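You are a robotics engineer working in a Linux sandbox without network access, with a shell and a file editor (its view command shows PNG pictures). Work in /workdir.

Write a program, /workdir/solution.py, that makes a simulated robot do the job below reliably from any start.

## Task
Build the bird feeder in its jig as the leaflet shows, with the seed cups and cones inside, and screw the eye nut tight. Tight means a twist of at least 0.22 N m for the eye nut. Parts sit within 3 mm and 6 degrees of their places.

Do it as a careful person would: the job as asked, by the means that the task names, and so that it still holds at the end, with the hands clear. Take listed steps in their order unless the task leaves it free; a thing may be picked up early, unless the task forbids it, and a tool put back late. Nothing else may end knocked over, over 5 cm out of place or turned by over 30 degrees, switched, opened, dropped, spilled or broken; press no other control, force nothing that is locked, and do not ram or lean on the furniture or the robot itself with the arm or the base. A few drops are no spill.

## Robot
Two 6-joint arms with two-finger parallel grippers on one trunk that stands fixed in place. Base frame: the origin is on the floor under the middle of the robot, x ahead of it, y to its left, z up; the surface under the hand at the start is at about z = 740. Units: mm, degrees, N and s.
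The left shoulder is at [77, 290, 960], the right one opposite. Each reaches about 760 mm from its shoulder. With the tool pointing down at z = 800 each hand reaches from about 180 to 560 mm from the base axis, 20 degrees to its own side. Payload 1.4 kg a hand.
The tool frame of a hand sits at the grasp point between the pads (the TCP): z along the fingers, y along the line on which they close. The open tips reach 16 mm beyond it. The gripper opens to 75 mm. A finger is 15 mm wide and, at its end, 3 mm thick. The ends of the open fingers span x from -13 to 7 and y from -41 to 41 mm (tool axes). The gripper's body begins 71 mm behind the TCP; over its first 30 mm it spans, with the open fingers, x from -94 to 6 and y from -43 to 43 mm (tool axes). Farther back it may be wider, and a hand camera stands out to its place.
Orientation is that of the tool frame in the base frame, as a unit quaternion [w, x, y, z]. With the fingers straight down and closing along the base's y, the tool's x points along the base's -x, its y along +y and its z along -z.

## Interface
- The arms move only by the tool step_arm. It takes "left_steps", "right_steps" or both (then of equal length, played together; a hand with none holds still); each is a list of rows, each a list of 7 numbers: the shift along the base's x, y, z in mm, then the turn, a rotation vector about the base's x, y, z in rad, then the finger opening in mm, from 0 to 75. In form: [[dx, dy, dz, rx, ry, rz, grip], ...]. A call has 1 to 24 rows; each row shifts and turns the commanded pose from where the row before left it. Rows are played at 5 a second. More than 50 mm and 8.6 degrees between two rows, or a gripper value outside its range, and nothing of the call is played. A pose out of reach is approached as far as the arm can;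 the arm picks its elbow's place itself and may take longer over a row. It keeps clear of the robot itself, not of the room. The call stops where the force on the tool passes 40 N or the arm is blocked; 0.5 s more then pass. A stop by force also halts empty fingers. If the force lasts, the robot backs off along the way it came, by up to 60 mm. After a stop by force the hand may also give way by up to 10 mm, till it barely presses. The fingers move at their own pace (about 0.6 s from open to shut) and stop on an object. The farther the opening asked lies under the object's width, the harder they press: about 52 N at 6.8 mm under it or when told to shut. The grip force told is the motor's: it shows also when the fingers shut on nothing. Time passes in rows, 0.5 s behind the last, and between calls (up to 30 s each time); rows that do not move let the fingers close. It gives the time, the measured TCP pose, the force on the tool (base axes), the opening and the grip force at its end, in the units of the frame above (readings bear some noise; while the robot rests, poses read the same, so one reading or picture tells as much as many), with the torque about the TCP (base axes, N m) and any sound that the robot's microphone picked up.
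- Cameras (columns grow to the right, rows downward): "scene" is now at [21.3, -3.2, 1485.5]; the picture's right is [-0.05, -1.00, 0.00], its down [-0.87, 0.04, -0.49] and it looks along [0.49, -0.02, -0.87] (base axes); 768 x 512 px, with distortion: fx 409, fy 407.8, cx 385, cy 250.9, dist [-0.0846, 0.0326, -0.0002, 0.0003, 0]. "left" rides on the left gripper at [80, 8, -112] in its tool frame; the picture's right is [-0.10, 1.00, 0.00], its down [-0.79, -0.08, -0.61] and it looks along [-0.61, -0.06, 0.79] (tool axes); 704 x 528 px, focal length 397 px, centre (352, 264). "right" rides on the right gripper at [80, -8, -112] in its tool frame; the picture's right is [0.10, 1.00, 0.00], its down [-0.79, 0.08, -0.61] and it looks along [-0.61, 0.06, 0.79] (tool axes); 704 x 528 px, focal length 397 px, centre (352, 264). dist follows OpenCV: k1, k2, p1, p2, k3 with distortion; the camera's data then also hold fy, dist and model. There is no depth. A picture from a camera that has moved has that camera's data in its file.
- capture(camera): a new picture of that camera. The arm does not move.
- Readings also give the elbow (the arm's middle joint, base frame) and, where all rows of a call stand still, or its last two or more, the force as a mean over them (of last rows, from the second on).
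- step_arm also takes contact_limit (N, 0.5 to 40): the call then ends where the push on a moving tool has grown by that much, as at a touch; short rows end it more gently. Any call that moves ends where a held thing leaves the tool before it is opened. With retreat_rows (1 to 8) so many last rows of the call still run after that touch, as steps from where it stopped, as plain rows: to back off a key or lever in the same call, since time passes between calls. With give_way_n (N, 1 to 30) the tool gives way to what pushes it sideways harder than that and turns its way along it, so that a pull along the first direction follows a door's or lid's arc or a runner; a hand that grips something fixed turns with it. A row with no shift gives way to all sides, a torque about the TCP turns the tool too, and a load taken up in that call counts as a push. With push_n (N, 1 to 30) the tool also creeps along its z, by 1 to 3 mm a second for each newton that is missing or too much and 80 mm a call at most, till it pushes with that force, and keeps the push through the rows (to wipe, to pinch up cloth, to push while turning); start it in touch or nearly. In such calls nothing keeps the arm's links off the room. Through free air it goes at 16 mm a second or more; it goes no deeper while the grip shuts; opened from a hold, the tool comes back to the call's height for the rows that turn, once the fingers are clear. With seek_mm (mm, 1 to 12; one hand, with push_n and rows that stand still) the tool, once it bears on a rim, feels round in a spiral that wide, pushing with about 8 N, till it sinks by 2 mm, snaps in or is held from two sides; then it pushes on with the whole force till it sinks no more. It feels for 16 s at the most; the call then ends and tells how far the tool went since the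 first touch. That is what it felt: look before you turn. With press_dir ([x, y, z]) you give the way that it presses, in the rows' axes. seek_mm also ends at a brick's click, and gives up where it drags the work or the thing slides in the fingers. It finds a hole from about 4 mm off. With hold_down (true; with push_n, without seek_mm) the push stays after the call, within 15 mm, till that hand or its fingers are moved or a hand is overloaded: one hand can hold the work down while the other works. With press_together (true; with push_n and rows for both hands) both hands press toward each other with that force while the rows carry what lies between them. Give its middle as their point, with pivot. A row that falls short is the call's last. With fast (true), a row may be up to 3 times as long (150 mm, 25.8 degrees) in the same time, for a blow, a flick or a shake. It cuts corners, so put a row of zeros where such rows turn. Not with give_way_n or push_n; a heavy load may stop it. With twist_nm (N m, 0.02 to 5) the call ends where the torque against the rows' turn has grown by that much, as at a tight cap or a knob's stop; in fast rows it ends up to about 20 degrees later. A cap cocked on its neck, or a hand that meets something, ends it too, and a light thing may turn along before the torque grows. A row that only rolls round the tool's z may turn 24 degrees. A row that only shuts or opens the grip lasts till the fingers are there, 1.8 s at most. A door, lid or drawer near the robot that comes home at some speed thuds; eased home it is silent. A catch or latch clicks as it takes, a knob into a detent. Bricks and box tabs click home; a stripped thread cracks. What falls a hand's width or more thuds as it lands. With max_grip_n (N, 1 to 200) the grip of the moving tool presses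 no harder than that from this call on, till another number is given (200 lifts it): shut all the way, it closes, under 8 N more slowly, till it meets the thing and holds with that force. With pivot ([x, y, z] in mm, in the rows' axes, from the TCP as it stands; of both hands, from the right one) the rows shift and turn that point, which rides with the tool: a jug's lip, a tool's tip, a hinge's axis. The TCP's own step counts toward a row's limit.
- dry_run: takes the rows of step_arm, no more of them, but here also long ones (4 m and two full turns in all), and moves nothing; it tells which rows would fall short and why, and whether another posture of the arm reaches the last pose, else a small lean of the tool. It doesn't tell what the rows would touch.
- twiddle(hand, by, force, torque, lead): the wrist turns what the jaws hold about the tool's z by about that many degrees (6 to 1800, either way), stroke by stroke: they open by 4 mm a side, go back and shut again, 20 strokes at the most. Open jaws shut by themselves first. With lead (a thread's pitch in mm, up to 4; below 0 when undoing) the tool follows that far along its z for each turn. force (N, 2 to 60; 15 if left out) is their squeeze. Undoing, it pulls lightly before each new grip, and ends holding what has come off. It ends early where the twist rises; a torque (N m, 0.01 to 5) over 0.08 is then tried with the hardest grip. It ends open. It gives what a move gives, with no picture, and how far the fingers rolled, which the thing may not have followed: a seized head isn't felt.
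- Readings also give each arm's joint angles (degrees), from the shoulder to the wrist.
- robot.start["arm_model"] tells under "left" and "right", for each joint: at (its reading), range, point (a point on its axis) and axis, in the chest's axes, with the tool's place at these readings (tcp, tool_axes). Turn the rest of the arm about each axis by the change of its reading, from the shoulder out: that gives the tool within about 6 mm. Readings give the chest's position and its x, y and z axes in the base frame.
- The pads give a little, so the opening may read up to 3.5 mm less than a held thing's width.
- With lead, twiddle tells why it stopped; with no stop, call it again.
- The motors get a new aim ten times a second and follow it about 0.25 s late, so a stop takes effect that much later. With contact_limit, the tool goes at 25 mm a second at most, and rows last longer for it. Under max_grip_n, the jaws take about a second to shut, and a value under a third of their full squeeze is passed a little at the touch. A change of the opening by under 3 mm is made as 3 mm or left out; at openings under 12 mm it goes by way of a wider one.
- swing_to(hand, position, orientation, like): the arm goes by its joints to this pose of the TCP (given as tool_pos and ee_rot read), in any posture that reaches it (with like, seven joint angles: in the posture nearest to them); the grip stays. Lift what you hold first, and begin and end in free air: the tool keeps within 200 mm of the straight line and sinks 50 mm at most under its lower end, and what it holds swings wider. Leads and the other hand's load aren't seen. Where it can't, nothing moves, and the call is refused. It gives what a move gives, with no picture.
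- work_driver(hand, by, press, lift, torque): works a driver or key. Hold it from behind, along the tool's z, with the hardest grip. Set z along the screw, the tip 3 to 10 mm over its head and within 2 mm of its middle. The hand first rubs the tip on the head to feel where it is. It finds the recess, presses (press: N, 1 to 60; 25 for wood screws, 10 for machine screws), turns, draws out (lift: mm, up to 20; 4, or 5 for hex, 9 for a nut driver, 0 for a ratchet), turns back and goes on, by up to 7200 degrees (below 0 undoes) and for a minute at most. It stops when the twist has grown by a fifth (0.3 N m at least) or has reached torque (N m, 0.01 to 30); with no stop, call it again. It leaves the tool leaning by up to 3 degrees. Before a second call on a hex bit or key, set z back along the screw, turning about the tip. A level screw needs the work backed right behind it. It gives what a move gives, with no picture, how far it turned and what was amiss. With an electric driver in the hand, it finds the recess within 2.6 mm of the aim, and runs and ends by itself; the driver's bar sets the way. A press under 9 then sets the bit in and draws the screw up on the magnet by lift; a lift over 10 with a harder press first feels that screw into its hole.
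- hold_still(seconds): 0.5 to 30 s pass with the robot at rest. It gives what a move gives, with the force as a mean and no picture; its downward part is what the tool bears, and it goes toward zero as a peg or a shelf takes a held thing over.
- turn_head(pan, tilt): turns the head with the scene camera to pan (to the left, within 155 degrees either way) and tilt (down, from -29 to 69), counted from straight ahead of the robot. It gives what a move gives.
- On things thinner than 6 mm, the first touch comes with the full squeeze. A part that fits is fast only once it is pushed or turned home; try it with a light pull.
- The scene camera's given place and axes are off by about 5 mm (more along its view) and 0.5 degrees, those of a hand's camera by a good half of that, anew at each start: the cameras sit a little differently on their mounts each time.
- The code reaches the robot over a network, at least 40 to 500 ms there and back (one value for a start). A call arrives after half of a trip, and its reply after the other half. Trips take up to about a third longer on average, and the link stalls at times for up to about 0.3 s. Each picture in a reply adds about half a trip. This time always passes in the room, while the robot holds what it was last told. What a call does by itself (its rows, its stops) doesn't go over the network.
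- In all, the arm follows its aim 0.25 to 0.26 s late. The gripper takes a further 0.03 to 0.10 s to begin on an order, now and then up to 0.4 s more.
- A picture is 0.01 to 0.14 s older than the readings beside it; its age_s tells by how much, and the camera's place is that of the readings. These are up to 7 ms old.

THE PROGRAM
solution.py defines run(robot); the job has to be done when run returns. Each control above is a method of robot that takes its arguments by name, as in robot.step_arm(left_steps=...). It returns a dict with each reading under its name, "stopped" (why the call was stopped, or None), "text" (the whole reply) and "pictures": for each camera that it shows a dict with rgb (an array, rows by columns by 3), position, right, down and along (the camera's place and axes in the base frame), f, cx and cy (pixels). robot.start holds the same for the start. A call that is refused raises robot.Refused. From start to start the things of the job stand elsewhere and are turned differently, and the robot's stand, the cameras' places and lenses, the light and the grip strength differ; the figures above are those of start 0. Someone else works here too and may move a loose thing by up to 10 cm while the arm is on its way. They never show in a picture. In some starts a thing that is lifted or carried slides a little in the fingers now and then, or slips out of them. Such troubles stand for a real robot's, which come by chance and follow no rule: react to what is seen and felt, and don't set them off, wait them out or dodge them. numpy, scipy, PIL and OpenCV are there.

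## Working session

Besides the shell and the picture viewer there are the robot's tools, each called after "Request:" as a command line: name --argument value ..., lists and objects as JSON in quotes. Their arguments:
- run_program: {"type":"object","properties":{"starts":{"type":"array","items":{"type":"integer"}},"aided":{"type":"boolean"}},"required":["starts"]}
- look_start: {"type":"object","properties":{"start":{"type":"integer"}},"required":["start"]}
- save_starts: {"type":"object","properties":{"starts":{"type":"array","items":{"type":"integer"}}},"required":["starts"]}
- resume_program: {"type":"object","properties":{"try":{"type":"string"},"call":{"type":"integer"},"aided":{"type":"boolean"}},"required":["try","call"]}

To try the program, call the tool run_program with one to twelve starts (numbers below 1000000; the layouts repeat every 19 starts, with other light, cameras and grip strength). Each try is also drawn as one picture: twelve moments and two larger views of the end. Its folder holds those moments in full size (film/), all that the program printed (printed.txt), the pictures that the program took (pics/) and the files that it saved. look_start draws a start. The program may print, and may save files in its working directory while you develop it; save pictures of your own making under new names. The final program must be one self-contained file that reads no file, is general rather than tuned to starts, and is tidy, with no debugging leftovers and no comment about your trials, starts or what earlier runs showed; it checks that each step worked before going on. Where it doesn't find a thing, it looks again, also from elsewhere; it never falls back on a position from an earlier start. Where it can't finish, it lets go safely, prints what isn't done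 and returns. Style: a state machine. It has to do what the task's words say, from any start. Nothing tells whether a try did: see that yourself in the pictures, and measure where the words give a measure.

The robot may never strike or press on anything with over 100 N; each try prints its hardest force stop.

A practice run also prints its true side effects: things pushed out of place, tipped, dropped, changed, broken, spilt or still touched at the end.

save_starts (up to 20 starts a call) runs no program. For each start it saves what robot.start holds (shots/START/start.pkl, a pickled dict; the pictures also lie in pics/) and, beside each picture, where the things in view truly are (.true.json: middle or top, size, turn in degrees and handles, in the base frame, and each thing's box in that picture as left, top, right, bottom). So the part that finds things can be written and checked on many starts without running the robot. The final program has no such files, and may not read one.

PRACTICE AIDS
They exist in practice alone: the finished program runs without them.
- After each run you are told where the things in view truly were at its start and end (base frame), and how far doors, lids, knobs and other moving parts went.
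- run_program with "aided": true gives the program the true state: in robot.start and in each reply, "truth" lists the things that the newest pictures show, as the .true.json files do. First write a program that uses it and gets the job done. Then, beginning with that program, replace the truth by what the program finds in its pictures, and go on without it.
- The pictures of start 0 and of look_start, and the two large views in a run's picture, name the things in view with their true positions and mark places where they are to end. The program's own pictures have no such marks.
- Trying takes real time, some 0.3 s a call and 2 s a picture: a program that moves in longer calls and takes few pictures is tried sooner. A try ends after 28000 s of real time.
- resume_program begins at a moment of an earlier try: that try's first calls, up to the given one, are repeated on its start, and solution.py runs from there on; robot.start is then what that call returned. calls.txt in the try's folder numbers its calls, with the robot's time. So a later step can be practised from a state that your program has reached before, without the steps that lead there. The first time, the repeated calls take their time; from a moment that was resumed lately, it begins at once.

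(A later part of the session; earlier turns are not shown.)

```bash
cd /workdir; cat src/d_kit.py src/e_drive.py
```

```text
# ---------------------------------------------------------------- the kit; its origin is the middle of the base's top

TABLE_HEIGHT = 740.0
MAT_TOP, TABLE_TOP, ROD_TOP, ROOF_PITCH = -30.0, -38.0, 146.7, 22.0
LEAD_IN, THREAD_PITCH, NUT_HOME, EYE = 4.3, 1.0, 133.6, 28.7
SIGNS = (-1, 1)


def roof(x):
    return 107.0 - abs(x) * np.tan(np.radians(ROOF_PITCH))


def on_roof(x):
    return shift(x, 0, roof(x)) @ turn(Y, np.sign(x) * ROOF_PITCH)


def mirrored(*outline):
    return [(sign * x, z) for sign in SIGNS for x, z in outline]


BASE = Shape(
    (box(both(70.1), both(95.1), (-20, 0)),
     *[box(both(20.2), (s * 71.8, s * 84.2), (-18, 0)) for s in SIGNS],
     *[rod(15.3, (-15, 0), shift(s * 32), 32) for s in SIGNS],
     *[box((s * 45, s * 70.1), (t * 39.8, t * 50.2), (-15.1, -4.7)) for s in SIGNS for t in SIGNS]),
    rod(2.9, (0, ROD_TOP)), *[rod(2.9, (0, 15.7), shift(0, s * 45)) for s in SIGNS])
JIG_AND_RACKS = Shape(
    box(both(78.2), both(103.1), (MAT_TOP, -20)),
    *[(box((s * 50.2, s * 78.2), (t * 75.1, t * 103.1), (-20, -12)),
       box((s * 50.2, s * 70.1), (t * 75.1, t * 95.1), (-20, -12))) for s in SIGNS for t in SIGNS],
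    box((-35.3, 115.3), (-215.8, -134.2), (MAT_TOP, -14)),
    *[box((x - 5, x + 5), (122, 400), (MAT_TOP, -22)) for x in (-15, 95)],
    *[box((x - 3.9, x + 3.9), (125, 284.6), (MAT_TOP, -22)) for x in (-145.5, -110.5)],
    *[box((x - 8, x + 8), (-375, -235), (MAT_TOP, -20)) for x in (0, 80)],
    *[box((x - 8, x + 8), (y + t * 3.5, y + t * 9.7), (-20, -11)) for x in (0, 80) for y in (-255, -305) for t in SIGNS],
    *[rod(2.5, (MAT_TOP, -16), shift(-115, y)) for y in (-160.3, -230.3)])
MAT = Shape(box((-190, 149.7), both(409.7), (TABLE_TOP, MAT_TOP)), spacing=4)
TABLE = Shape(box((-220, 500), both(900), (TABLE_TOP - 100, TABLE_TOP)))
LEAFLET = Shape(box((165, 400), (-330, 330), (TABLE_TOP, 40)), box((200, 400), (-330, 330), (40, 130)),
                box((240, 400), (-330, 330), (130, 260)))

TURNED = [turn(Z, angle) for angle in (0, 180)]
ROUND = [turn(Z, angle) for angle in range(0, 360, 15)]


def pinches(points, width, cost=0.0, axes=np.eye(4), depths=(0, 6, 10)):
    """Places where the pads can take a part, closing along y of the given axes."""
    return [(shift(*point) @ axes, width, cost + 0.02 * abs(point[0]), depths) for point in points]


@dataclass(eq=False)
class Kind:
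    """One kind of part: its shape, the turns that leave it alike, how it can be held and how it can lie."""
    name: str
    shape: Shape
    twins: list
    pinches: list
    rests: list
    tones: tuple
    squeeze: float = 200

    @property
    def long(self):
        return self.shape.radius > 50

    @property
    def round(self):
        return len(self.twins) >= len(ROUND)

    @cached_property
    def template(self):
        """A few points on the edges (place, direction, face normals, whether round), and a few inside."""
        place, tangent, _, first, second, smooth, length, _ = self.shape.outline
        chosen = RNG.choice(len(place), 130, p=length / length.sum())
        direction = np.where(smooth[:, None], unit(first + second), tangent)
        inner = RNG.uniform(self.shape.corners.min(0), self.shape.corners.max(0), (600, 3))
        inner = inner[self.shape.distance(inner) < -1.5][:24]
        return *[column[chosen].astype(np.float32) for column in (place, direction, first, second)], smooth[chosen], inner

    @cached_property
    def grasps(self):
        """Poses of the tool in the part's frame, with the width held and how poor the hold is."""
        found = []
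        for pinch, width, cost, depths in self.pinches:
            for depth, lean, flip in itertools.product(depths, range(0, 360, 10), TURNED):
                pose = pinch @ turn(Y, lean) @ flip @ shift(2.5 - 0.2 * depth, 0, -depth)
                if gripper(width + 2).distance(apply(inverse(pose), self.shape.skin)).min() > 0:
                    found.append((pose, width, cost + 0.1 * depth))
        return [np.array(column) for column in zip(*found)]


# Tones: red over green and green over blue (as logarithms, less those of the mat), and how busy the texture is,
# each as a mean and a spread.
WOOD = (((0.37, 0.44, 0.05), (0.06, 0.06, 0.1)),)
RED = (((0.97, 0.2, 0.03), (0.15, 0.1, 0.1)),)
GREEN = (((-0.37, 0.35, 0.03), (0.1, 0.08, 0.1)),)
SEEDS = (((0.28, 0.5, 0.11), (0.06, 0.08, 0.05)),)
PAPER = (((0.13, 0.19, 0.03), (0.06, 0.08, 0.04)), ((0.21, 0.41, 0.035), (0.04, 0.06, 0.02)))
STEEL = (((0.08, 0.1, 0.15), (0.1, 0.12, 0.08)), ((0.19, 0.24, 0.07), (0.05, 0.06, 0.06)))
BACKGROUND = (((0.26, 0.39, 0.01), (0.035, 0.04, 0.02)), ((0, 0, 0.01), (0.04, 0.05, 0.02)))

ACROSS = turn(X, 90)
PERCH = Kind("perch", Shape(Convex([(s * x, y, z) for s in SIGNS for x, half in ((30, 5), (33, 3.3))
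                                    for y in both(half) for z in both(half)])),
             [turn(X, angle) @ end for angle in range(0, 360, 90) for end in TURNED],
             pinches([(x, 0, 0) for x in (5, 12, 18, 24)], 10, depths=(6, 10, 14))
             + pinches([(x, 0, 0) for x in (1, 8)], 10, 0.3, turn(Y, 5), (10, 15)), [np.eye(4)], WOOD)
CUP = Kind("seed cup", Shape(rod(15.1, (0, 36), sides=24), spacing=1), ROUND,
           pinches([(0, 0, z) for z in (22, 28)], 30, depths=(3, 8)), [np.eye(4), turn(Y, 90)], PAPER, 25)
CONE = Kind("cone", Shape(lathe([(13.3, 0), (17.2, 7), (18.5, 17), (17.8, 29), (14.8, 41), (10, 50), (4, 54)]), spacing=1), ROUND,
            pinches([(0, 0, 20)], 36, depths=(2, 6)), [np.eye(4), turn(Y, 100)], SEEDS, 25)
GABLE = Kind("gable", Shape(
    (box(both(72), both(6), (0, 24.4)), *[box((s * 58.5, s * 65.7), both(6), (11.6, 24.4)) for s in SIGNS]),
    box(both(20), both(6), (-16, 0)),
    *[slab(mirrored(*pair), 6) for pair in (((58.5, 24.4), (39.9, 29.2)), ((39.9, 29.2), (32, 43.3)),
                                            ((32, 43.3), (35.9, 59.4)))],
    (slab(mirrored((35.9, 59.4), (56, 73.7), (56, roof(56)), (7.7, roof(7.7))), 6), box(both(7.7), both(6), (85.2, 104))),
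    *[rod(2.9, (0, 9.1), on_roof(s * x)) for s in SIGNS for x in (19.4, 50)]), TURNED,
    pinches([(0, 0, 72), (0, 0, 55), (24, 0, 80), (42, 0, 78), (20, 0, 45), (45, 0, 13)], 12, depths=(0, 6))
    + pinches([(0, 0, -8)], 40, 2, turn(Z, 90), (6, 10)), [ACROSS], WOOD)
RAIL = Kind("side rail", Shape((box(both(94), both(3), both(13)),
                                *[box((s * 71.2, s * 85), both(3), (-13, -5.2)) for s in SIGNS])), TURNED,
            pinches([(x, 0, 4) for x in (0, 15, 28, 42, 56)], 6) + pinches([(x, 0, 0) for x in (0, 50)], 26, 2, ACROSS, (10, 13)),
            [ACROSS, np.eye(4), turn(X, 180)], RED)
BEAM = Kind("ridge beam", Shape((box(both(94), both(7), both(12)), box(both(3.5), both(3.5), both(12)),
                                 *[box((s * 71.3, s * 84.8), both(7), (-12, -6.4)) for s in SIGNS])), TURNED,
            pinches([(x, 0, 3) for x in (0, 16, 30, 44, 58)], 14) + pinches([(x, 0, 0) for x in (0, 25, 50)], 24, 2, ACROSS, (6, 10)),
            [np.eye(4), ACROSS, turn(X, 180)], WOOD)
SLAT = Kind("roof slat", Shape((box(both(100), both(16), both(3.5)), *[rod(3.5, both(3.5), shift(s * 78)) for s in SIGNS])),
            [end @ face for end in TURNED for face in (np.eye(4), turn(X, 180))],
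            pinches([(x, 0, 0) for x in (0, 20, 38, 55)], 32, depths=(8, 11, 13, 14.3)), [np.eye(4)], GREEN)
BOARD = Kind("ridge board", Shape((Convex([(x, y, z) for x in both(100) for y, z in mirrored((15, 0), (15, 12), (12, 15))]),
                                   Convex([(x, y, z) for x in both(100) for y, z in mirrored((15, 0), (0, 6))]),
                                   box(both(3.6), both(3.6), (0, 15)))), TURNED,
             pinches([(x, 0, 6) for x in (0, 18, 36, 54, 72)], 30, depths=(7, 10, 12))
             + pinches([(x, 0, 7.5) for x in (0, 25, 50)], 30, 1, depths=(14,)), [np.eye(4), turn(X, 180), ACROSS], RED)
BEAD = Kind("spacer", Shape((rod(11.1, both(5.1), sides=24), rod(3.4, both(5.1))), spacing=1),
            [spin @ face for spin in ROUND for face in (np.eye(4), turn(X, 180))],
            pinches([(0, 0, 0)], 22, depths=(8, 11, 13)), [np.eye(4), ACROSS], WOOD)
NUT = Kind("eye nut", Shape((rod(10.5, (0, 14.2), sides=24), rod(3.6, (0, 8))), *hoop(12.5, 3.4, EYE), spacing=1), TURNED,
           pinches([(0, 0, 38)], 7, depths=(2,)) + pinches([(0, 0, EYE)], 32, 1, turn(Z, 90), (8, 12))
           + [pinch for angle in range(0, 180, 30) for pinch in pinches([(0, 0, 7)], 21, 0, turn(Z, angle), (8, 11))],
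           [np.eye(4), turn(X, 104.5)], STEEL)

RACKED = ([(PERCH, shift(-127.7, 142 + 42 * k, -17), 0) for k in range(4)]
          + [(SLAT, shift(40, 142 + 60 * k, -18.5), 0) for k in range(4)]
          + [(GABLE, shift(40, y, -14), 16) for y in (-150, -200)]
          + [(RAIL, shift(40, y, -7), 9) for y in (-255, -305)])
LOOSE = (CUP, CUP, CONE, CONE, BEAM, BOARD, BEAD, NUT)


@dataclass(eq=False)
class Seat:
    """A part's place in the feeder, and the way it goes in.

    The gates are the distances short of home at which something has to enter; the nose is the point that enters first,
    or the middle of two that lie the reach to either side. It may be let go at one of the stops, rolled by one of the rolls.
    """
    kind: Kind
    pose: np.ndarray
    way: np.ndarray
    gates: tuple
    nose: tuple
    reach: float = 0.0
    stops: tuple = (0,)
    rolls: tuple = (0,)
    spins: tuple = (0,)

    @property
    def travel(self):
        return self.gates[0]


ALONG = turn(Z, 90)
LEAFLET_STEPS = (
    [Seat(PERCH, shift(s * 81, t * 45, -10), -s * X, (22,), (-s * 33, 0, 0), stops=(0, 8, 13)) for s in (1, -1) for t in SIGNS],
    [Seat(CUP, shift(s * 32, 0, -15), -Z, (15,), (0, 0, 0), stops=(0, 7)) for s in (1, -1)],
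    [Seat(CONE, shift(0, s * 45), -Z, (15.7,), (0, 0, 0)) for s in SIGNS],
    [Seat(GABLE, shift(0, s * 78), -Z, (16,), (0, 0, -16), 20) for s in (1, -1)],
    [Seat(RAIL, shift(s * 62.1, 0, 16.8) @ ALONG, -Z, (12.6, 7.8), (0, 0, -5.2), 78, (0, 4)) for s in (1, -1)],
    [Seat(BEAM, shift(0, 0, 91.6) @ ALONG, -Z, (67.1, 24.3, 5.6), (0, 0, -12), 78, (0, 15))],
    [Seat(SLAT, on_roof(x) @ shift(z=3.5) @ ALONG, -on_roof(x)[:3, 2], (9.1,), (0, 0, -3.5), 78, (0, 3.5, 6.2),
          (0, 6, 11) if x > 0 else (0,)) for x in (50, 19.4, -19.4, -50)],
    [Seat(BOARD, shift(0, 0, 108.5) @ ALONG, -Z, (32.2,), (0, 0, 6), stops=(0, 8))],
    [Seat(BEAD, shift(0, 0, 128.5), -Z, (23.2,), (0, 0, -5.1), stops=(0, 6, 12))],
    [Seat(NUT, shift(0, 0, ROD_TOP - LEAD_IN), -Z, (LEAD_IN,), (0, 0, 0), spins=range(0, 180, 15))])


# ---------------------------------------------------------------- driving the arms

DEAD_BAND = np.array([0.14, 0.27, 0.32, 0.58, 0.52, 0.52])
STIFFNESS = np.array([6, 7.5, 7, 0.25, 0.2, 0.17])
QUIVER = DEAD_BAND * np.array([[1, 1, -1, 1, 1, 1], [-1, 1, -1, 1, -1, -1], [-1, -1, 1, -1, -1, -1], [1, -1, 1, -1, 1, 1]])


class Trouble(Exception):
    """A move could not be made, or did not end as it should."""


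def nominal_mount(hand):
    """The hand's camera in the tool frame."""
    place = np.array([80.0, -8.0 * SIDE[hand], -112.0])
    along = unit(np.array([0, 0, -9.0]) - place)
    right = unit(np.cross(along, Z))
    return frame(place, np.array([right, np.cross(along, right), along]).T)


def sag(q):
    """Degrees by which the links give under their own weight, unseen by the motors."""
    upper, fore, wrist = np.moveaxis(np.radians(np.cumsum(q[..., 1:4], -1) - (0, FOREARM_BEND, 0)), -1, 0)
    roll = np.radians(q[..., 4] - 90)
    outer = (0.95 + 0.5 * np.cos(roll)) * np.sin(wrist)
    inner = outer + 4.3 * np.sin(fore)
    torques = [0 * roll, inner + 6.5 * np.sin(upper), inner, outer, 0.5 * np.cos(wrist) * np.sin(roll), 0 * roll]
    return np.stack(torques, -1) * (0, 0.05, 0.07, 0.25, 0.67, 0)


class Arm:
    """One arm: its readings, and a Kalman filter for how far it truly stands from them.

    The filter holds the joints' offsets, their drift with posture and their play, and twists of the base and of the tool.
    """

    DRIFT = np.array([0.06, 0.06, 0.08, 0.13, 0.13, 0.13])
    PLAY = np.array([0.08, 0.06, 0.06, 0.07, 0.07, 0.06])
    BACKLASH = np.array([0.11, 0.06, 0.03, 0.03, 0.06, 0.04])
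    WORK = shift(450, 0, 780)

    def __init__(self, hand, reply):
        self.hand, self.mount = hand, nominal_mount(hand)
        self.state = np.zeros(30)
        self.state[22] = np.radians(-0.8)
        self.cov = np.diag(np.r_[1, 1, 1.2, 2.2, 2.5, 2.2, self.DRIFT, self.PLAY, 9, 9, 4, np.radians([0.35, 0.6, 0.35]),
                                 1, 1, 1, np.radians([0.3] * 3)] ** 2)
        self.q = self.aim = joints_for(hand, read_pose(reply, hand))
        self.told_mount = inverse(read_pose(reply, hand)) @ picture_pose(reply["pictures"][hand])
        self.grip, self.heading, self.aim_doubt = 75.0, np.zeros(6), 4.0
        self.read(reply)

    def read(self, reply):
        self.width = reply[self.hand + "_grip_width"]
        self.force, self.moment = np.array(reply[self.hand + "_wrist_force"]), np.array(reply[self.hand + "_moment"])
        self.stands_at(read_pose(reply, self.hand))

    def stands_at(self, reading):
        q = joints_for(self.hand, reading)
        travel = np.linalg.norm(q - self.q)
        self.forget(slice(6, 12), np.exp(-travel / 60), self.DRIFT)
        self.heading = (self.heading + (q - self.q) / 0.2).clip(-1, 1)
        self.aim_doubt = min(self.aim_doubt + (travel / 20) ** 2, 4)
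        self.q = q

    def forget(self, group, kept, size):
        self.state[group] *= kept
        self.cov[group] *= kept
        self.cov[:, group] *= kept
        self.cov[group, group] += np.diag((1 - kept ** 2) * size ** 2)

    @property
    def offsets(self):
        return self.state[:18].reshape(3, 6).sum(0) - self.BACKLASH * self.heading

    @property
    def base(self):
        return nudged(self.WORK, self.state[18:24]) @ inverse(self.WORK)

    def pose_at(self, q):
        return self.base @ tool_pose(self.hand, q + self.offsets + sag(q)) @ nudged(np.eye(4), self.state[24:])

    def balls_at(self, q):
        return apply(self.base, ball_centres(self.hand, q + self.offsets + sag(q)))

    @property
    def pose(self):
        return self.pose_at(self.q)

    def joints(self, poses):
        """The readings at which the tool truly has these poses."""
        q = joints_for(self.hand, inverse(self.base) @ poses @ inverse(nudged(np.eye(4), self.state[24:]))) - self.offsets
        return q - sag(q)

    def strain(self, point, force):
        """How far the joints' aims must lie beyond them for this force (N) to act at the point."""
        rows = lever(point - self.pose[:3, 3]) @ jacobian(self.hand, self.q)
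        return force @ rows[:3] * 0.18 / np.pi / STIFFNESS

    def camera(self):
        """The camera's pose, its covariance, and how it depends on the filter's state."""
        tool, joints = self.pose, jacobian(self.hand, self.q + self.offsets)
        camera = tool @ self.mount
        rows = lever(camera[:3, 3] - tool[:3, 3]) @ np.hstack(
            [joints, joints, joints, lever(tool[:3, 3] - self.WORK[:3, 3]), np.kron(np.eye(2), tool[:3, :3])])
        return camera, rows @ self.cov @ rows.T + spread(0.12, 0.03), rows

    def learn(self, pose, cov):
        """Takes in where a picture has shown the camera to be."""
        camera, before, rows = self.camera()
        gain = self.cov @ rows.T @ np.linalg.inv(before)
        self.state += gain @ twist_between(camera, pose)
        self.cov -= gain @ (before - cov) @ gain.T


class Drive:
    """Sends the arms along paths of joint angles, and makes up for what the joints' friction holds back."""

    def __init__(self, robot):
        self.robot = robot
        self.arms = [Arm(hand, robot.start) for hand in HANDS]

    def other(self, arm):
        return self.arms[1 - self.arms.index(arm)]

    def step(self, arm, twists, **options):
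        rows = [[*map(float, twist), float(arm.grip)] for twist in twists]
        reply = self.robot.step_arm(**{arm.hand + "_steps": rows}, **options)
        for each in self.arms:
            each.read(reply)
        return reply

    def play(self, arm, aims, **options):
        """Gives the joints these aims, one a row."""
        aims = [within_limits(arm.hand, q) for q in aims]
        commands = [tool_pose(arm.hand, q) for q in (arm.aim, *aims)]
        twists = []
        for twist in map(twist_between, commands, commands[1:]):
            count = int(max(np.linalg.norm(twist[:3]) / 49, np.degrees(np.linalg.norm(twist[3:])) / 8.5)) + 1
            twists += [twist / count] * count
        arm.forget(slice(12, 18), 0.0, arm.PLAY)
        for first in range(0, len(twists), 24):
            reply = self.step(arm, twists[first:first + 24], **options)
            if reply["stopped"] or "out of reach" in reply["text"]:
                arm.aim, arm.aim_doubt = arm.q, 4.0
                raise Trouble(reply["stopped"] or "a pose was out of reach")
        arm.aim = aims[-1]

    def follow(self, arm, path, **options):
        """Plays a path of postures through free air, leading each joint by its dead band."""
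        postures = np.vstack([arm.q, *path, path[-1]])
        leads = [arm.aim - arm.q]
        for change in np.diff(postures, axis=0):
            leads.append(np.where(abs(change) > 0.02, np.sign(change) * DEAD_BAND, leads[-1].clip(-DEAD_BAND, DEAD_BAND)))
        self.play(arm, (postures + leads)[1:], **options)

    def sweep(self, arm, postures, pace=38.0):
        """Goes through the postures, on straight lines of the joints, with a gentle start and end."""
        corners = np.vstack([arm.q, *postures])
        fine = np.vstack([np.linspace(a, b, 40)[1:] for a, b in zip(corners, corners[1:])])
        tools = [tool_pose(arm.hand, q) for q in np.vstack([arm.q, fine])]
        spent = np.cumsum([max(mm / pace, degrees / 6.5, 1e-6) for mm, degrees in map(gap, tools, tools[1:])])
        count = int(spent[-1]) + 4
        speed = np.minimum(np.minimum(np.arange(1, count + 1), np.arange(count, 0, -1)) / 3, 1)
        times = np.cumsum(speed) / speed.sum() * spent[-1]
        self.follow(arm, np.array([np.interp(times, np.r_[0, spent], np.r_[first, column])
                                   for first, column in zip(arm.q, fine.T)]).T)

    def line(self, arm, *goals, pace=5.0, **options):
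        """Moves the tool through the goals on straight lines, by at most pace mm a row."""
        poses = []
        for start, goal in zip((arm.pose, *goals), goals):
            twist, (mm, degrees) = twist_between(start, goal), gap(start, goal)
            count = int(max(mm, 2 * degrees) / pace) + 1
            poses += [nudged(start, twist * (k + 1) / count) for k in range(count)]
        self.follow(arm, arm.joints(np.array(poses)), **options)

    def glide(self, arm, goal, rows=2, strain=0.0, **options):
        """Moves the aims to the goal while they quiver less and less, so that friction holds no joint back."""
        end = arm.joints(goal) + strain
        sizes = np.r_[np.linspace(1.5, 1.2, rows + 2), 1.1, 1.0, 0.9, 0.8, 0.7, 0.5, 0, 0]
        shares = np.minimum(np.arange(1, len(sizes) + 1) / rows, 1)[:, None]
        self.play(arm, arm.aim + shares * (end - arm.aim) + sizes[:, None] * np.resize(QUIVER, (len(sizes), 6)), **options)

    def settle(self, arm, goal, rows=2):
        """Glides to a goal in free air; where the joints then stand tells something of where their aims truly are."""
        self.glide(arm, goal, rows)
        gain = arm.aim_doubt / (arm.aim_doubt + 1)
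        arm.aim, arm.aim_doubt = arm.aim + gain * (arm.q - arm.aim), gain + 0.02

    def relax(self, arm):
        self.play(arm, [arm.q] * 2)

    def set_grip(self, arm, opening, **options):
        arm.grip = float(np.clip(opening, 0, 75))
        self.step(arm, np.zeros((1, 6)), **options)
```

```bash
cd /workdir; cat src/i_hands.py
```

```text
# ---------------------------------------------------------------- the hands' moves

def axes_along(way):
    first = unit(np.cross(Y, way))
    return np.array([first, np.cross(way, first), way]).T


class Hands:
    """Moves that keep clear of what the world holds."""

    def __init__(self, drive, world):
        self.drive, self.world = drive, world
        self.exits = {arm: [] for arm in drive.arms}

    def held(self, arm):
        return next((part for part in self.world.parts if part.holder is arm), None)

    def load(self, arm):
        part = self.held(arm)
        return part and (part.shape, part.in_hand)

    def try_go(self, arm, pose):
        room, load = self.world.room(arm), self.load(arm)
        postures = room.clearance(arm, pose, arm.width, load) >= 2 and route(room, arm, arm.joints(pose), arm.width, load)
        if postures:
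            self.drive.sweep(arm, postures)
        return bool(postures)

    def park(self, arm):
        poses = [frame((280, -450 * SIDE[arm.hand], height), np.diag([-1.0, 1.0, -1.0])) for height in (1010, 1060)]
        return any(gap(arm.pose, pose)[0] < 20 or self.try_go(arm, pose) for pose in poses)

    def go(self, arm, pose, *coming):
        """Brings the tool to the pose; the other arm makes room for that and for the poses that are to come."""
        other = self.drive.other(arm)
        crowded = Room([], (), arm_skin(other, other.pose, other.width))
        if min(crowded.clearance(arm, goal, 75, self.load(arm)) for goal in (pose, *coming)) < FREE or not self.try_go(arm, pose):
            self.park(other)
            if not self.try_go(arm, pose):
                raise Trouble("no way was found for the arm")

    def watch(self, arm, points, side, ignore=(), coming=(), **span):
        """Puts the hand where its camera sees most of the points, best along the side; returns whether it is there."""
        target = points.mean(0)
        poses = np.vstack([viewpoints(arm, target, **span), arm.pose[None]])
        cameras, q = poses @ arm.mount, arm.joints(poses)
        sight = target - cameras[:, :3, 3]
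        bound = (1.5 * (1 - abs(unit(sight) @ side)) ** 2 + np.linalg.norm(sight, axis=1) / 200 + np.exp(-slack(q) / 8)
                 + np.linalg.norm(q - arm.q, axis=1) / 300 + RNG.random(len(q)) * 0.1)
        bound[-1] -= 0.4
        room = self.world.room(arm, coming=coming)
        hiders = [body for body in self.world.bodies()[:-2] if body not in ignore]
        other = self.drive.other(arm)
        hiders.append(Body(gripper(round(other.width)), coming[-1] if coming else other.pose))
        costs = np.full(len(poses), np.inf)
        for k in np.argsort(bound):
            if bound[k] > costs.min() or np.isfinite(costs).sum() > 60:
                break
            if room.clearance(arm, poses[k], arm.width) >= FREE:
                local = apply(inverse(cameras[k]), points)
                seen = in_sight(cameras[k, :3, 3], points, hiders + [Body(gripper(round(arm.width), False), poses[k])])
                seen &= (abs(local[:, :2]) < local[:, 2:] * (0.85, 0.63)).all(1)
                costs[k] = bound[k] - 2 * np.log(seen.mean() + 1e-3)
        return any(k == len(poses) - 1 or self.try_go(arm, poses[k]) for k in np.argsort(costs)[:3] if costs[k] < 9)

    def see(self, arms, part):
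        if part.holder and part.holder.width < EMPTY:
            raise Trouble(f"the {part.kind.name} has slipped out")
        if not self.world.look(arms, part):
            raise Trouble(f"the {part.kind.name} is not seen where it should be")

    def leave(self, arm):
        """Goes back out of a tight place the way that was noted for it."""
        while self.exits[arm]:
            self.drive.line(arm, *self.exits[arm], pace=7)
            self.exits[arm] = []

    def grasp(self, part, hold):
        """Brings the open fingers round the part and shuts them; returns False if it lies too far off for this hold."""
        drive, arm, giver = self.drive, hold.arm, part.holder
        grasp = hold.grasp if giver else inverse(part.pose) @ hold.pose
        back, eyes = twist_between(hold.pose, hold.empty_out), [arm, giver] if giver else [arm]
        if not giver:
            self.go(arm, hold.empty_out, hold.pose)
            part.cov = part.cov + (spread(1, 0.5) if part.traced else resting_doubt(part.kind, part.pose))
        elif not self.try_go(arm, hold.empty_out):
            raise Trouble("no way was found for the second hand")
        drive.set_grip(arm, hold.opening)
        self.see(eyes, part)
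        goal = part.pose @ grasp
        mm, degrees = gap(goal, hold.pose)
        if mm > 3 or degrees > 3:
            room = self.world.room(None, [part])
            if mm > 15 or degrees > 15 or min(room.clearance(arm, nudged(goal, back * k / 4), hold.opening) for k in range(5)) < 0:
                return False
        self.exits[arm] = [nudged(goal, back)]
        drive.line(arm, nudged(goal, back), nudged(goal, back * 6 / np.linalg.norm(back[:3])), contact_limit=15)
        self.see(eyes, part)
        drive.glide(arm, part.pose @ grasp, 4)
        drive.relax(arm)
        offset = lever(-inverse(grasp)[:3, 3]) @ twist_between(inverse(grasp), inverse(arm.pose) @ part.pose)
        drive.set_grip(arm, 0, max_grip_n=part.kind.squeeze)
        note("shut", offset * [1, 1, 1, 57, 57, 57], arm.width, hold.width, arm.force)
        if not max(hold.width - 5, EMPTY) < arm.width < hold.width + 3:
            drive.set_grip(arm, hold.opening)
            raise Trouble(f"the fingers missed the {part.kind.name}")
        part.holder, part.width, part.traced = arm, arm.width, False
        part.in_hand = nudged(np.eye(4), offset * (1, 0, 1, 0, 1, 0)) @ inverse(grasp)
        part.play = lever(part.in_hand[:3, 3]) @ spread((2, 0.5, 2), (1.2, 3, 1.2)) @ lever(part.in_hand[:3, 3]).T
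        self.exits[arm] = []
        return True

    def lift(self, part, hold):
        arm = part.holder
        self.exits[arm] = [nudged(arm.pose, twist_between(hold.pose, hold.corner)), hold.outside(arm.pose, True)]
        part.travel, part.way = 0.0, -Z
        self.leave(arm)
        self.see([arm], part)

    def let_go(self, part, hold):
        """Opens the fingers round a part that rests or is held by the other hand, and draws the hand back."""
        arm = hold.arm
        self.drive.relax(arm)
        self.world.refresh()
        if part.holder is arm:
            part.holder, part.cov = None, spread(1.5, 1.5)
        self.exits[arm] = [hold.outside(arm.pose, False)]
        self.drive.set_grip(arm, hold.opening)
        self.leave(arm)

    def hand_over(self, part, giver, taker):
        self.go(giver.arm, giver.pose)
        if self.grasp(part, taker):
            self.let_go(part, giver)
            self.see([taker.arm, giver.arm], part)
        idle = self.drive.other(part.holder)
        self.drive.set_grip(idle, AJAR)
        self.park(idle)

    def bring(self, part, hold, way):
        """Carries a held part to just before its place; returns the arms whose cameras see it there."""
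        arm, other = hold.arm, self.drive.other(hold.arm)
        self.go(arm, hold.loaded_out, hold.pose)
        before = hold.corner @ part.in_hand
        side = unit(np.cross(way, (arm.pose @ arm.mount)[:3, 3] - before[:3, 3]))
        watched = self.watch(other, apply(before, part.shape.skin[::5]), side, [part], (hold.pose, hold.corner))
        return [arm, other] if watched else [arm]

    def set_down(self, part, hold):
        arm = hold.arm
        self.go(arm, hold.loaded_out, hold.pose)
        self.exits[arm] = [arm.pose]
        for height in (12, 4):
            self.world.look([arm], part)
            self.drive.line(arm, moved(hold.part, height * Z) @ inverse(part.in_hand), contact_limit=15)
        self.drive.glide(arm, moved(hold.part, -2 * Z) @ inverse(part.in_hand), 5)
        self.let_go(part, hold)
        part.cov = resting_doubt(part.kind, part.pose)
        self.see([arm], part)
        self.drive.set_grip(arm, AJAR)


class Fitting:
    """Leads a part into its seat, and measures how far it is from home."""

    def __init__(self, hands, part, seat, hold, eyes):
        self.hands, self.drive, self.world = hands, hands.drive, hands.world
        self.part, self.seat, self.hold, self.eyes, self.arm = part, seat, hold, eyes, hold.arm
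        self.way = self.world.kit[:3, :3] @ seat.way
        self.home = moved(hold.part, self.way * hold.stop)
        self.nose = apply(self.world.kit @ seat.pose, np.array(seat.nose, float))
        self.feet = self.nose + np.outer(SIGNS, (self.world.kit @ seat.pose)[:3, 0]) * seat.reach

    def tool(self, short, offset=np.zeros(6)):
        """The tool's pose with the part that far short of home, and off by a twist about its nose."""
        pose = nudged(self.home, lever(self.home[:3, 3] - self.nose) @ offset)
        return moved(pose, -self.way * short) @ inverse(self.part.in_hand)

    def errors(self):
        """For the two feet, how far they are from home: across the way twice, and along it."""
        self.world.refresh()
        return (apply(self.part.pose @ inverse(self.home), self.feet) - self.feet) @ axes_along(self.way)

    def short(self):
        return -self.errors()[:, 2].min()

    def aside(self, size):
        """A random twist that moves the feet across the way by about so many mm."""
        draw = RNG.standard_normal(3) * size
        return np.r_[axes_along(self.way)[:, :2] @ draw[:2], self.way * draw[2] / max(1.5 * self.seat.reach, 50)]

    def enter(self, gate):
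        """Gets the part past a gate; where it meets the rim instead, it is lifted and tried a little aside."""
        depth = max(gate - 5, self.hold.stop - 1)
        for attempt in range(14):
            offset = self.aside(min(0.25 * attempt, 1.4))
            if attempt:
                self.drive.settle(self.arm, self.tool(gate + 3), 3)
            self.hands.see(self.eyes, self.part)
            for _ in range(3):
                self.drive.settle(self.arm, self.tool(gate + 2.5, offset), int(abs(self.short() - gate - 2.5) / 3) + 2)
                self.tell("hover")
                if gap(self.arm.pose, self.tool(gate + 2.5, offset))[0] < 1.3:
                    break
            self.drive.glide(self.arm, self.tool(depth, offset), 8)
            self.tell("down ")
            if self.short() < gate - 1.5:
                self.hands.see(self.eyes, self.part)
                self.tell("seen ")
                if self.short() < gate - 2.2:
                    return
        raise Trouble(f"the {self.part.kind.name} did not go in")

    def advance(self, goal, beyond=0.0):
        """Leads the part on till it is that far short of home; the less it moves, the more it is pushed and jiggled."""
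        push = 0.0
        while push < 15 and self.short() > goal + 1.2:
            short = self.short()
            step = min(short - goal + beyond, 3 if push else 14)
            self.drive.glide(self.arm, self.tool(short - step, self.aside(push / 12)), int(step / 2) + 2,
                             self.arm.strain(self.nose - self.way * short, self.way * push))
            self.tell("push %.0f" % push)
            if short - self.short() < 0.5 * min(step, short - goal):
                push += 3 + push / 4
        if push:
            self.drive.glide(self.arm, self.tool(self.short()))

    def regrip(self):
        """Takes a part that is partly in farther back, so that the hand can push it the rest of the way."""
        arm, part = self.arm, self.part
        self.drive.relax(arm)
        self.drive.set_grip(arm, self.hold.opening)
        self.drive.settle(arm, moved(arm.pose, -self.way * self.short()), 4)
        self.drive.set_grip(arm, 0)
        part.in_hand = inverse(arm.pose) @ part.pose
        self.hands.see(self.eyes, part)

    def run(self):
        arm, seat, stop = self.arm, self.seat, self.hold.stop
        before = self.tool(seat.travel + 5 + 0.03 * seat.reach)
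        self.hands.exits[arm] = [before, arm.pose]
        self.drive.line(arm, before, contact_limit=15)
        for gate in seat.gates:
            if gate < seat.travel:
                self.advance(gate + 4)
            if gate > stop and self.short() > gate - 2.2:
                self.enter(gate)
        if stop and abs(self.way[2]) < 0.5:
            self.advance(stop)
            self.regrip()
            stop = 0
        self.advance(stop, 0.0 if stop else 1.5)

    def seated(self):
        """Whether the part, once it is let go, is seen in its seat; it is then noted there."""
        part, place = self.part, self.world.kit @ self.seat.pose
        self.home = min((place @ twin for twin in part.kind.twins), key=lambda pose: gap(pose, part.pose)[1])
        if part.kind.round or part.kind is NUT:
            self.home = unspun(self.home, part.pose)
        self.tell("END  ")
        middles = [apply(pose, part.shape.centre) for pose in (part.pose, self.home)]
        if self.short() > 2.4 or np.linalg.norm(middles[0] - middles[1]) > 3.2 or gap(part.pose, self.home)[1] > 6:
            return False
        part.seat, part.pose, part.traced = self.seat, self.home, part.kind is not CONE
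        return True


class Screwing:
    """Turns the eye nut down the rod in strokes: the leaning hand swings round the rod, lets go and swings back.

    TIGHT is the twist to be read at the wrist; it allows for the joints' friction.
    """

    OPENING, LIGHT_GRIP, TIGHT = 50, 15, 0.5

    def __init__(self, hands, nut):
        self.hands, self.drive, self.world, self.nut = hands, hands.drive, hands.world, nut
        self.arm, self.lean, self.first, self.last = self.plan()
        self.azimuth, self.strokes = (self.first + self.last) / 2, 0

    def height(self):
        return (inverse(self.world.kit) @ self.nut.pose)[2, 3]

    def spin(self):
        return np.degrees(np.arctan2(*(inverse(self.world.kit) @ self.nut.pose)[1::-1, 0]))

    def tool(self, lean, azimuth, height):
        return self.world.kit @ shift(z=height + EYE) @ turn(Z, azimuth) @ turn(Y, 180 - lean) @ shift(1, 0, -7.5)

    def plan(self):
        """The arm, its lean, and the azimuths between which it swings."""
        room, azimuths, options = self.world.room(None, [self.nut]), np.arange(-140, 141, 10), []
        for arm, lean in itertools.product(self.drive.arms, range(20, 70, 5)):
            tools = np.array([[self.tool(lean, azimuth, height) for azimuth in azimuths] for height in (ROD_TOP, NUT_HOME)])
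            costs = stretch(slack(arm.joints(tools)).min(0) - 4) + (lean / 45) ** 2
            costs += [cramp(room.clearance(arm, tool, self.OPENING) - 5) if cost < 9 else 0 for tool, cost in zip(tools[1], costs)]
            options += [(costs[k:k + count + 1].max() + 15 / count, arm, lean, azimuths[k + count], azimuths[k])
                        for count in (9, 18) for k in range(len(azimuths) - count)]
        cost, *choice = min(options, key=lambda option: option[0])
        if cost > 15:
            raise Trouble("no hand can turn the eye nut")
        return choice

    def see(self):
        """Looks at the nut; returns by how many degrees it is short of where the hand has turned it."""
        expected, self.nut.cov = self.spin(), spread(0.7, (1.5, 1.5, 7))
        self.hands.see([self.arm], self.nut)
        note("nut", (inverse(self.world.kit) @ self.nut.pose)[:3, 3], self.spin(), expected)
        self.nut.pose = self.world.kit @ shift(z=self.height()) @ turn(Z, self.spin())
        return (self.spin() - expected + 90) % 180 - 90

    def swing(self, end, pace, sink=0.0, **options):
        """Swings the hand to an azimuth, by pace degrees a row."""
        count = int(abs(end - self.azimuth) / pace) + 3
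        speed = np.minimum(np.minimum(np.arange(1, count + 1), np.arange(count, 0, -1)) / 3, 1)
        tools = [self.tool(self.lean, self.azimuth + share * (end - self.azimuth), self.height() - sink)
                 for share in np.cumsum(speed) / speed.sum()]
        try:
            self.drive.follow(self.arm, self.arm.joints(np.array(tools)), **options)
        finally:
            self.azimuth = end + np.degrees(twist_between(tools[-1], self.arm.pose)[5])
            self.hands.exits[self.arm] = [self.arm.pose @ shift(z=-35)]

    def approach(self):
        arm, goal = self.arm, self.tool(self.lean, self.azimuth, self.height())
        self.hands.park(self.drive.other(arm))
        out = self.world.room(arm).way_out(arm, goal, (-goal[:3, 2], -goal[:3, 2] * (1, 1, 0.3)), self.OPENING, None, 0)
        self.drive.set_grip(arm, self.OPENING)
        self.hands.go(arm, goal @ shift(z=-35) if out is None else out)
        self.see()
        self.hands.exits[arm] = [arm.pose]
        self.drive.line(arm, self.tool(self.lean, self.azimuth, self.height()), contact_limit=15)

    def take_hold(self, squeeze):
        """Swings back till the pads meet the eye squarely, flat or across, and shuts them."""
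        start = self.first + 8 - (self.first + 8 - self.spin()) % 90
        self.swing(start, 8)
        if self.strokes % 4 == 0 or squeeze > self.LIGHT_GRIP:
            self.drive.settle(self.arm, self.tool(self.lean, start, self.height()))
        self.drive.set_grip(self.arm, 0, max_grip_n=squeeze)
        self.strokes += 1
        note("shut", self.arm.width, self.arm.force, self.arm.moment * 100)
        if self.arm.width < EMPTY:
            raise Trouble("the fingers missed the eye nut")
        return start

    def let_go(self, start):
        """Opens the fingers after a stroke that began at this azimuth; returns how far the nut has stayed behind."""
        note("turned", self.azimuth - start, self.arm.width, self.arm.force, self.arm.moment * 100)
        self.nut.pose = self.nut.pose @ turn(Z, self.azimuth - start) @ shift(z=THREAD_PITCH * (self.azimuth - start) / 360)
        self.drive.relax(self.arm)
        self.drive.set_grip(self.arm, self.OPENING)
        return self.see()

    def run_down(self):
        """One stroke with a grip too light to harm the thread; returns whether the nut still runs freely."""
        start = self.take_hold(self.LIGHT_GRIP)
        try:
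            self.swing(self.last, 6, 0.6, twist_nm=0.2)
            free = self.arm.moment[2] < 0.22
        except Trouble:
            free = False
        return self.let_go(start) < 8 and free

    def tighten(self):
        """One stroke with the hardest grip, in steps too small to strip the thread; returns whether the nut is tight."""
        start = aim = self.take_hold(200)
        while self.arm.moment[2] < self.TIGHT and aim > self.last - 8:
            aim -= 0.7 + (self.TIGHT - self.arm.moment[2]) / STIFFNESS[3:].max()
            self.drive.follow(self.arm, [self.arm.joints(self.tool(self.lean, aim, self.height()))] * 2)
            self.azimuth = aim + np.degrees(twist_between(self.tool(self.lean, aim, self.height()), self.arm.pose)[5])
            note("tighten", aim, self.azimuth, self.arm.width, self.arm.force, self.arm.moment * 100)
        tight = self.arm.moment[2] >= self.TIGHT
        self.let_go(start)
        return tight
```

```bash
cd /workdir; cat src/j_build.py
```

```text
# ---------------------------------------------------------------- the job

def survey_pose(target):
    x = 0.5 * target[0] + 110
    tilt = np.degrees(np.arctan2(target[0] - x + 95, 380)) - 20
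    return shift(x, target[1], 980) @ turn(Y, 180 - tilt)


class Builder:
    """The state machine; each state does one thing and returns the next state."""

    MOST_TROUBLES, MOST_ROUNDS, MOST_STROKES = 8, 30, 70

    def __init__(self, robot):
        self.robot = robot
        self.drive = Drive(robot)
        self.world = World(robot, self.drive)
        self.hands = Hands(self.drive, self.world)
        self.seat = self.part = self.leg = self.fitting = self.screwing = self.blocked = None
        self.scans, self.troubles, self.rounds, self.tight = [], 0, 0, False

    def run(self, state):
        while state:
            try:
                state = state()
            except (Trouble, self.robot.Refused) as trouble:
                print(f"Trouble: {trouble}.")
                self.troubles += 1
                state = self.recover if self.troubles <= self.MOST_TROUBLES else self.finish

    def open_seats(self):
        taken = [part.seat for part in self.world.parts]
        return [seat for step in LEAFLET_STEPS for seat in step if seat not in taken]

    # ---- finding things

    def wake(self):
        for arm in self.drive.arms:
            self.hands.park(arm)
        for pan, tilt in ((0, 60), (0, 52), (15, 60), (-15, 60), (0, 68)):
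            if self.world.find_kit(self.world.capture("scene")):
                for arm in self.drive.arms:
                    self.world.calibrate_mount(arm)
                return self.survey
            self.robot.turn_head(pan=pan, tilt=tilt)
        print("The jig was not found.")
        return self.finish

    def table_places(self, step):
        places = apply(self.world.kit, np.array(list(itertools.product(range(-215, 160, step), range(-560, 560, step), [0]))))
        floor = self.world.floor()
        return np.c_[places[:, :2], floor.heights[floor.cells(places)] + 10]

    def scan_from(self, arm):
        self.world.look([arm])
        self.scans.append(self.world.scan(self.world.views[arm], arm.hand))

    def survey(self):
        """Looks over the whole table."""
        world, hands = self.world, self.hands
        for arm in self.drive.arms:
            hands.park(arm)
        view = world.capture("scene")
        view.cov = spread(8, 1.5)
        world.locate(view, world.bodies())
        self.scans = [world.scan(view, "scene")]
        for arm, x in itertools.product(self.drive.arms, (-110, 100)):
            if hands.try_go(arm, survey_pose(apply(world.kit, np.array([x, -SIDE[arm.hand] * 280, 0])))):
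                self.scan_from(arm)
        world.confirm(self.scans)
        return self.search

    def search(self):
        """Looks for the missing parts in the pictures; then also from nearby, where one may be or least has been seen."""
        world, places, visited = self.world, self.table_places(20), np.zeros((0, 3))
        for _ in range(10):
            guess = world.take_stock(self.scans, self.table_places(5))
            if not world.missing:
                break
            neighbours = np.linalg.norm(places[:, None, :2] - places[:, :2], axis=2) < 70
            unseen = neighbours @ np.exp(-2 * sum(scan.sharpness(places) for scan in self.scans))
            targets = ([apply(guess.pose, guess.shape.centre)] if guess else []) + list(places[np.argsort(-unseen)])
            target = next(each for each in targets if np.linalg.norm(visited - each, axis=1).min(initial=np.inf) > 60)
            visited = np.vstack([visited, target])
            for arm in self.drive.arms[::1 if target[1] > 0 else -1]:
                if self.hands.watch(arm, target + SPHERE[:40] * (30, 30, 4), Z, distances=(230, 300, 380)):
                    self.scan_from(arm)
                    break
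        self.scans = []
        return self.choose

    # ---- planning

    def grasps(self, kind):
        """The grasps of a kind; after troubles their costs are blurred, so that another one gets its turn."""
        poses, widths, costs = kind.grasps
        return [poses, widths, costs + 1.5 * self.troubles * RNG.random(len(costs))]

    def source(self, part, room):
        corners = apply(part.pose, part.shape.corners)
        pose = moved(part.pose, np.clip(room.ground(corners) - corners[:, 2].min(), 0, 2) * Z)
        return Spot(room, part.kind, self.grasps(part.kind), [pose], part.way, max(part.travel, 6))

    def target(self, room, grasps):
        seat, kit = self.seat, self.world.kit
        nose = shift(*seat.nose)
        poses = [kit @ seat.pose @ nose @ turn(X, -roll) @ turn(Z, spin) @ inverse(nose) for roll in seat.rolls for spin in seat.spins]
        costs = np.repeat(0.3 * np.array(seat.rolls), len(seat.spins))
        return Spot(room, seat.kind, grasps, poses, kit[:3, :3] @ seat.way, seat.travel, (4, 2), seat.stops, costs)

    def free_places(self, part):
        """Where the part can be laid without being in the way of the perches or of the part that it has blocked."""
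        kit = self.world.kit
        kept = [Body(PERCH.shape, kit @ moved(seat.pose, -40 * seat.way)) for seat in self.open_seats() if seat.kind is PERCH]
        places = self.world.floor([part], kept).free_places(part.kind, part.kind.rests, kit)
        return [(cost + self.rounds * RNG.random(), pose) for cost, pose in places
                if not self.blocked or self.nearness(self.blocked, Body(part.shape, pose)) > 20]

    def nearness(self, leg, body):
        return min(hold.nearness(self.seat.kind.shape, body) for hold in (leg.first, leg.last))

    def candidates(self):
        """The loose parts that suit the seat, the nearest to the jig first.

        That one is the only choice if it lies on the jig, or is a slat, which the growing roof would shut in.
        """
        offsets = {part: abs((inverse(self.world.kit) @ part.pose)[:2, 3]).max()
                   for part in self.world.loose() if part.kind is self.seat.kind}
        parts = sorted(offsets, key=offsets.get)
        return parts[:1] if parts and (offsets[parts[0]] < 110 or parts[0].kind is SLAT and self.troubles < 3) else parts

    def detour(self, part, source, room, target):
        """A first leg for a part that no hand can bring straight to its seat: to the other hand, or to the mat."""
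        arms = self.drive.arms
        finders = (lambda: best_relay(arms, source, room, self.free_places(part), target),
                   lambda: best_handover(arms, source, room, target))
        return next(filter(None, (finder() for finder in finders[::-1 if part.kind.long else 1])), None)

    def choose(self):
        """Picks the next seat of the leaflet, and the part and hold that suit it best."""
        world, arms, seats = self.world, self.drive.arms, self.open_seats()
        if not seats:
            return self.reach_nut
        if seats[0] is not self.seat:
            self.seat, self.troubles, self.rounds = seats[0], 0, 0
        self.count_round()
        self.blocked, self.leg, world.margin = None, None, 3.0 / (1 + self.troubles)
        parts = self.candidates()
        if not parts:
            raise Trouble(f"no {self.seat.kind.name} is in sight")
        target = self.target(world.room(None, parts if len(parts) == 1 else ()), self.grasps(self.seat.kind))
        for part in parts:
            leg = best_transfer(arms, self.source(part, world.room(None, [part])), target, self.leg.cost - 5 if self.leg else 22)
            if leg:
                self.part, self.leg = part, leg
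        return self.take if self.leg and self.leg.cost < 9 else self.make_way

    def make_way(self):
        """Plans as if no other part lay about; if one is then in the way, it is put aside first."""
        world, arms, direct = self.world, self.drive.arms, self.leg
        rooms = [world.room(None, [part, *world.strays()]) for part in self.candidates()]
        options = [(part, self.source(part, room), room) for part, room in zip(self.candidates(), rooms)]
        target = self.target(rooms[0], self.grasps(self.seat.kind))
        finders = (lambda part, source, room: best_transfer(arms, source, target, direct.cost - 4 if direct else 22),
                   lambda part, source, room: self.detour(part, source, room, target),
                   lambda part, source, room: best_relay(arms, source, room, self.free_places(part)))
        plans = ((finder(*option), option[0]) for finder in finders[:1 if direct else 3] for option in options)
        leg, part = next((plan for plan in plans if plan[0]), (direct, self.part))
        if not leg:
            raise Trouble(f"no way was found to take a {self.seat.kind.name}")
        blockers = [other for other in world.strays() if other is not part and self.nearness(leg, other) < world.margin + 1]
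        if leg is direct or not blockers:
            self.leg, self.part = leg, part
            return self.take
        self.blocked = leg
        for blocker in blockers:
            room = world.room(None, [blocker])
            aside = best_relay(arms, self.source(blocker, room), room, self.free_places(blocker))
            if aside:
                self.leg, self.part = aside, blocker
                return self.take
        self.blocked = None
        if not direct:
            raise Trouble(f"the {blockers[0].kind.name} is in the way and can't be moved")
        return self.take

    def count_round(self):
        self.rounds += 1
        if self.rounds > self.MOST_ROUNDS:
            self.troubles = self.MOST_TROUBLES
            raise Trouble(f"the {self.seat.kind.name} gets no nearer to its seat")

    def carry(self):
        """Decides where the part in hand goes next, as it is truly held."""
        self.count_round()
        part, arms = self.part, self.drive.arms
        room = self.world.room(None, [part])
        held, self.leg = InHand(part, arms), None
        if not self.blocked and self.troubles % 3 != 2:
            self.leg = best_transfer(arms, held, self.target(room, held.grasps), 40)
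            if self.leg:
                return self.fit
            self.leg = self.detour(part, held, room, self.target(room, self.grasps(part.kind)))
        self.leg = self.leg or best_relay(arms, held, room, self.free_places(part))
        if not self.leg:
            raise Trouble(f"the {part.kind.name} can't be put anywhere as it is held")
        return self.hand_over if self.leg.taker else self.set_down

    # ---- doing

    def take(self):
        hold = self.leg.first
        if not self.hands.grasp(self.part, hold):
            self.drive.set_grip(hold.arm, AJAR)
            return self.choose
        self.hands.lift(self.part, hold)
        return self.carry

    def hand_over(self):
        self.hands.hand_over(self.part, self.leg.second, self.leg.taker)
        return self.carry

    def set_down(self):
        self.hands.set_down(self.part, self.leg.second)
        self.troubles += self.troubles % 3 == 2
        return self.choose

    def fit(self):
        part, hold = self.part, self.leg.second
        eyes = self.hands.bring(part, hold, self.world.kit[:3, :3] @ self.seat.way)
        self.hands.see(eyes, part)
        if max(gap(hold.grasp, inverse(part.in_hand))) > 4:
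            return self.carry
        self.fitting = Fitting(self.hands, part, self.seat, hold, eyes)
        self.fitting.run()
        part.travel, part.way = self.seat.travel, self.fitting.way
        self.hands.let_go(part, hold)
        return self.check

    def check(self):
        fitting = self.fitting
        self.hands.see(fitting.eyes, self.part)
        self.drive.set_grip(fitting.arm, AJAR)
        if not fitting.seated():
            raise Trouble(f"the {self.part.kind.name} is not quite in its seat")
        print(f"A {self.part.kind.name} is in.")
        return self.choose

    def reach_nut(self):
        nut = next(part for part in self.world.parts if part.kind is NUT)
        self.screwing = Screwing(self.hands, nut)
        self.screwing.approach()
        return self.run_down

    def run_down(self):
        if self.screwing.strokes > self.MOST_STROKES:
            raise Trouble("the eye nut does not come down the rod")
        return self.run_down if self.screwing.run_down() else self.tighten

    def tighten(self):
        if not self.screwing.tighten():
            return self.run_down
        if self.screwing.height() > NUT_HOME + 3:
            raise Trouble("the eye nut binds before it is down")
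        self.tight = True
        print("The eye nut is tight.")
        return self.finish

    # ---- ending

    def back_out(self, arm):
        """Gets a hand into free air; it keeps the part that it holds."""
        part = self.hands.held(arm)
        if part and arm.width < EMPTY:
            self.world.lose(part)
        elif not part and arm.grip == 0:
            self.drive.set_grip(arm, arm.width + 14)
        self.hands.leave(arm)
        if not self.hands.held(arm):
            self.drive.set_grip(arm, AJAR)

    def recover(self):
        """Goes on from what the hands still hold, or else from a new look at the table."""
        for arm in self.drive.arms:
            self.back_out(arm)
        return self.carry if self.part and self.part.holder else self.survey if self.world.kit is not None else self.wake

    def lay_aside(self, arm):
        part = self.hands.held(arm)
        if part:
            leg = best_relay(self.drive.arms, InHand(part, self.drive.arms), self.world.room(None, [part]), self.free_places(part))
            if leg:
                self.hands.set_down(part, leg.second)

    def finish(self):
        """Leaves the hands empty and clear of the feeder, and tells what is not done."""
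        self.blocked = None
        for action, arm in itertools.product((self.back_out, self.lay_aside, self.hands.park), self.drive.arms):
            try:
                action(arm)
            except (Trouble, self.robot.Refused) as trouble:
                print(f"Trouble: {trouble}.")
        left = [f"put in a {seat.kind.name}" for seat in self.open_seats()] + ["tighten the eye nut"] * (not self.tight)
        print("Not done: " + "; ".join(left) + "." if left else "The bird feeder is built.")
        return None
```

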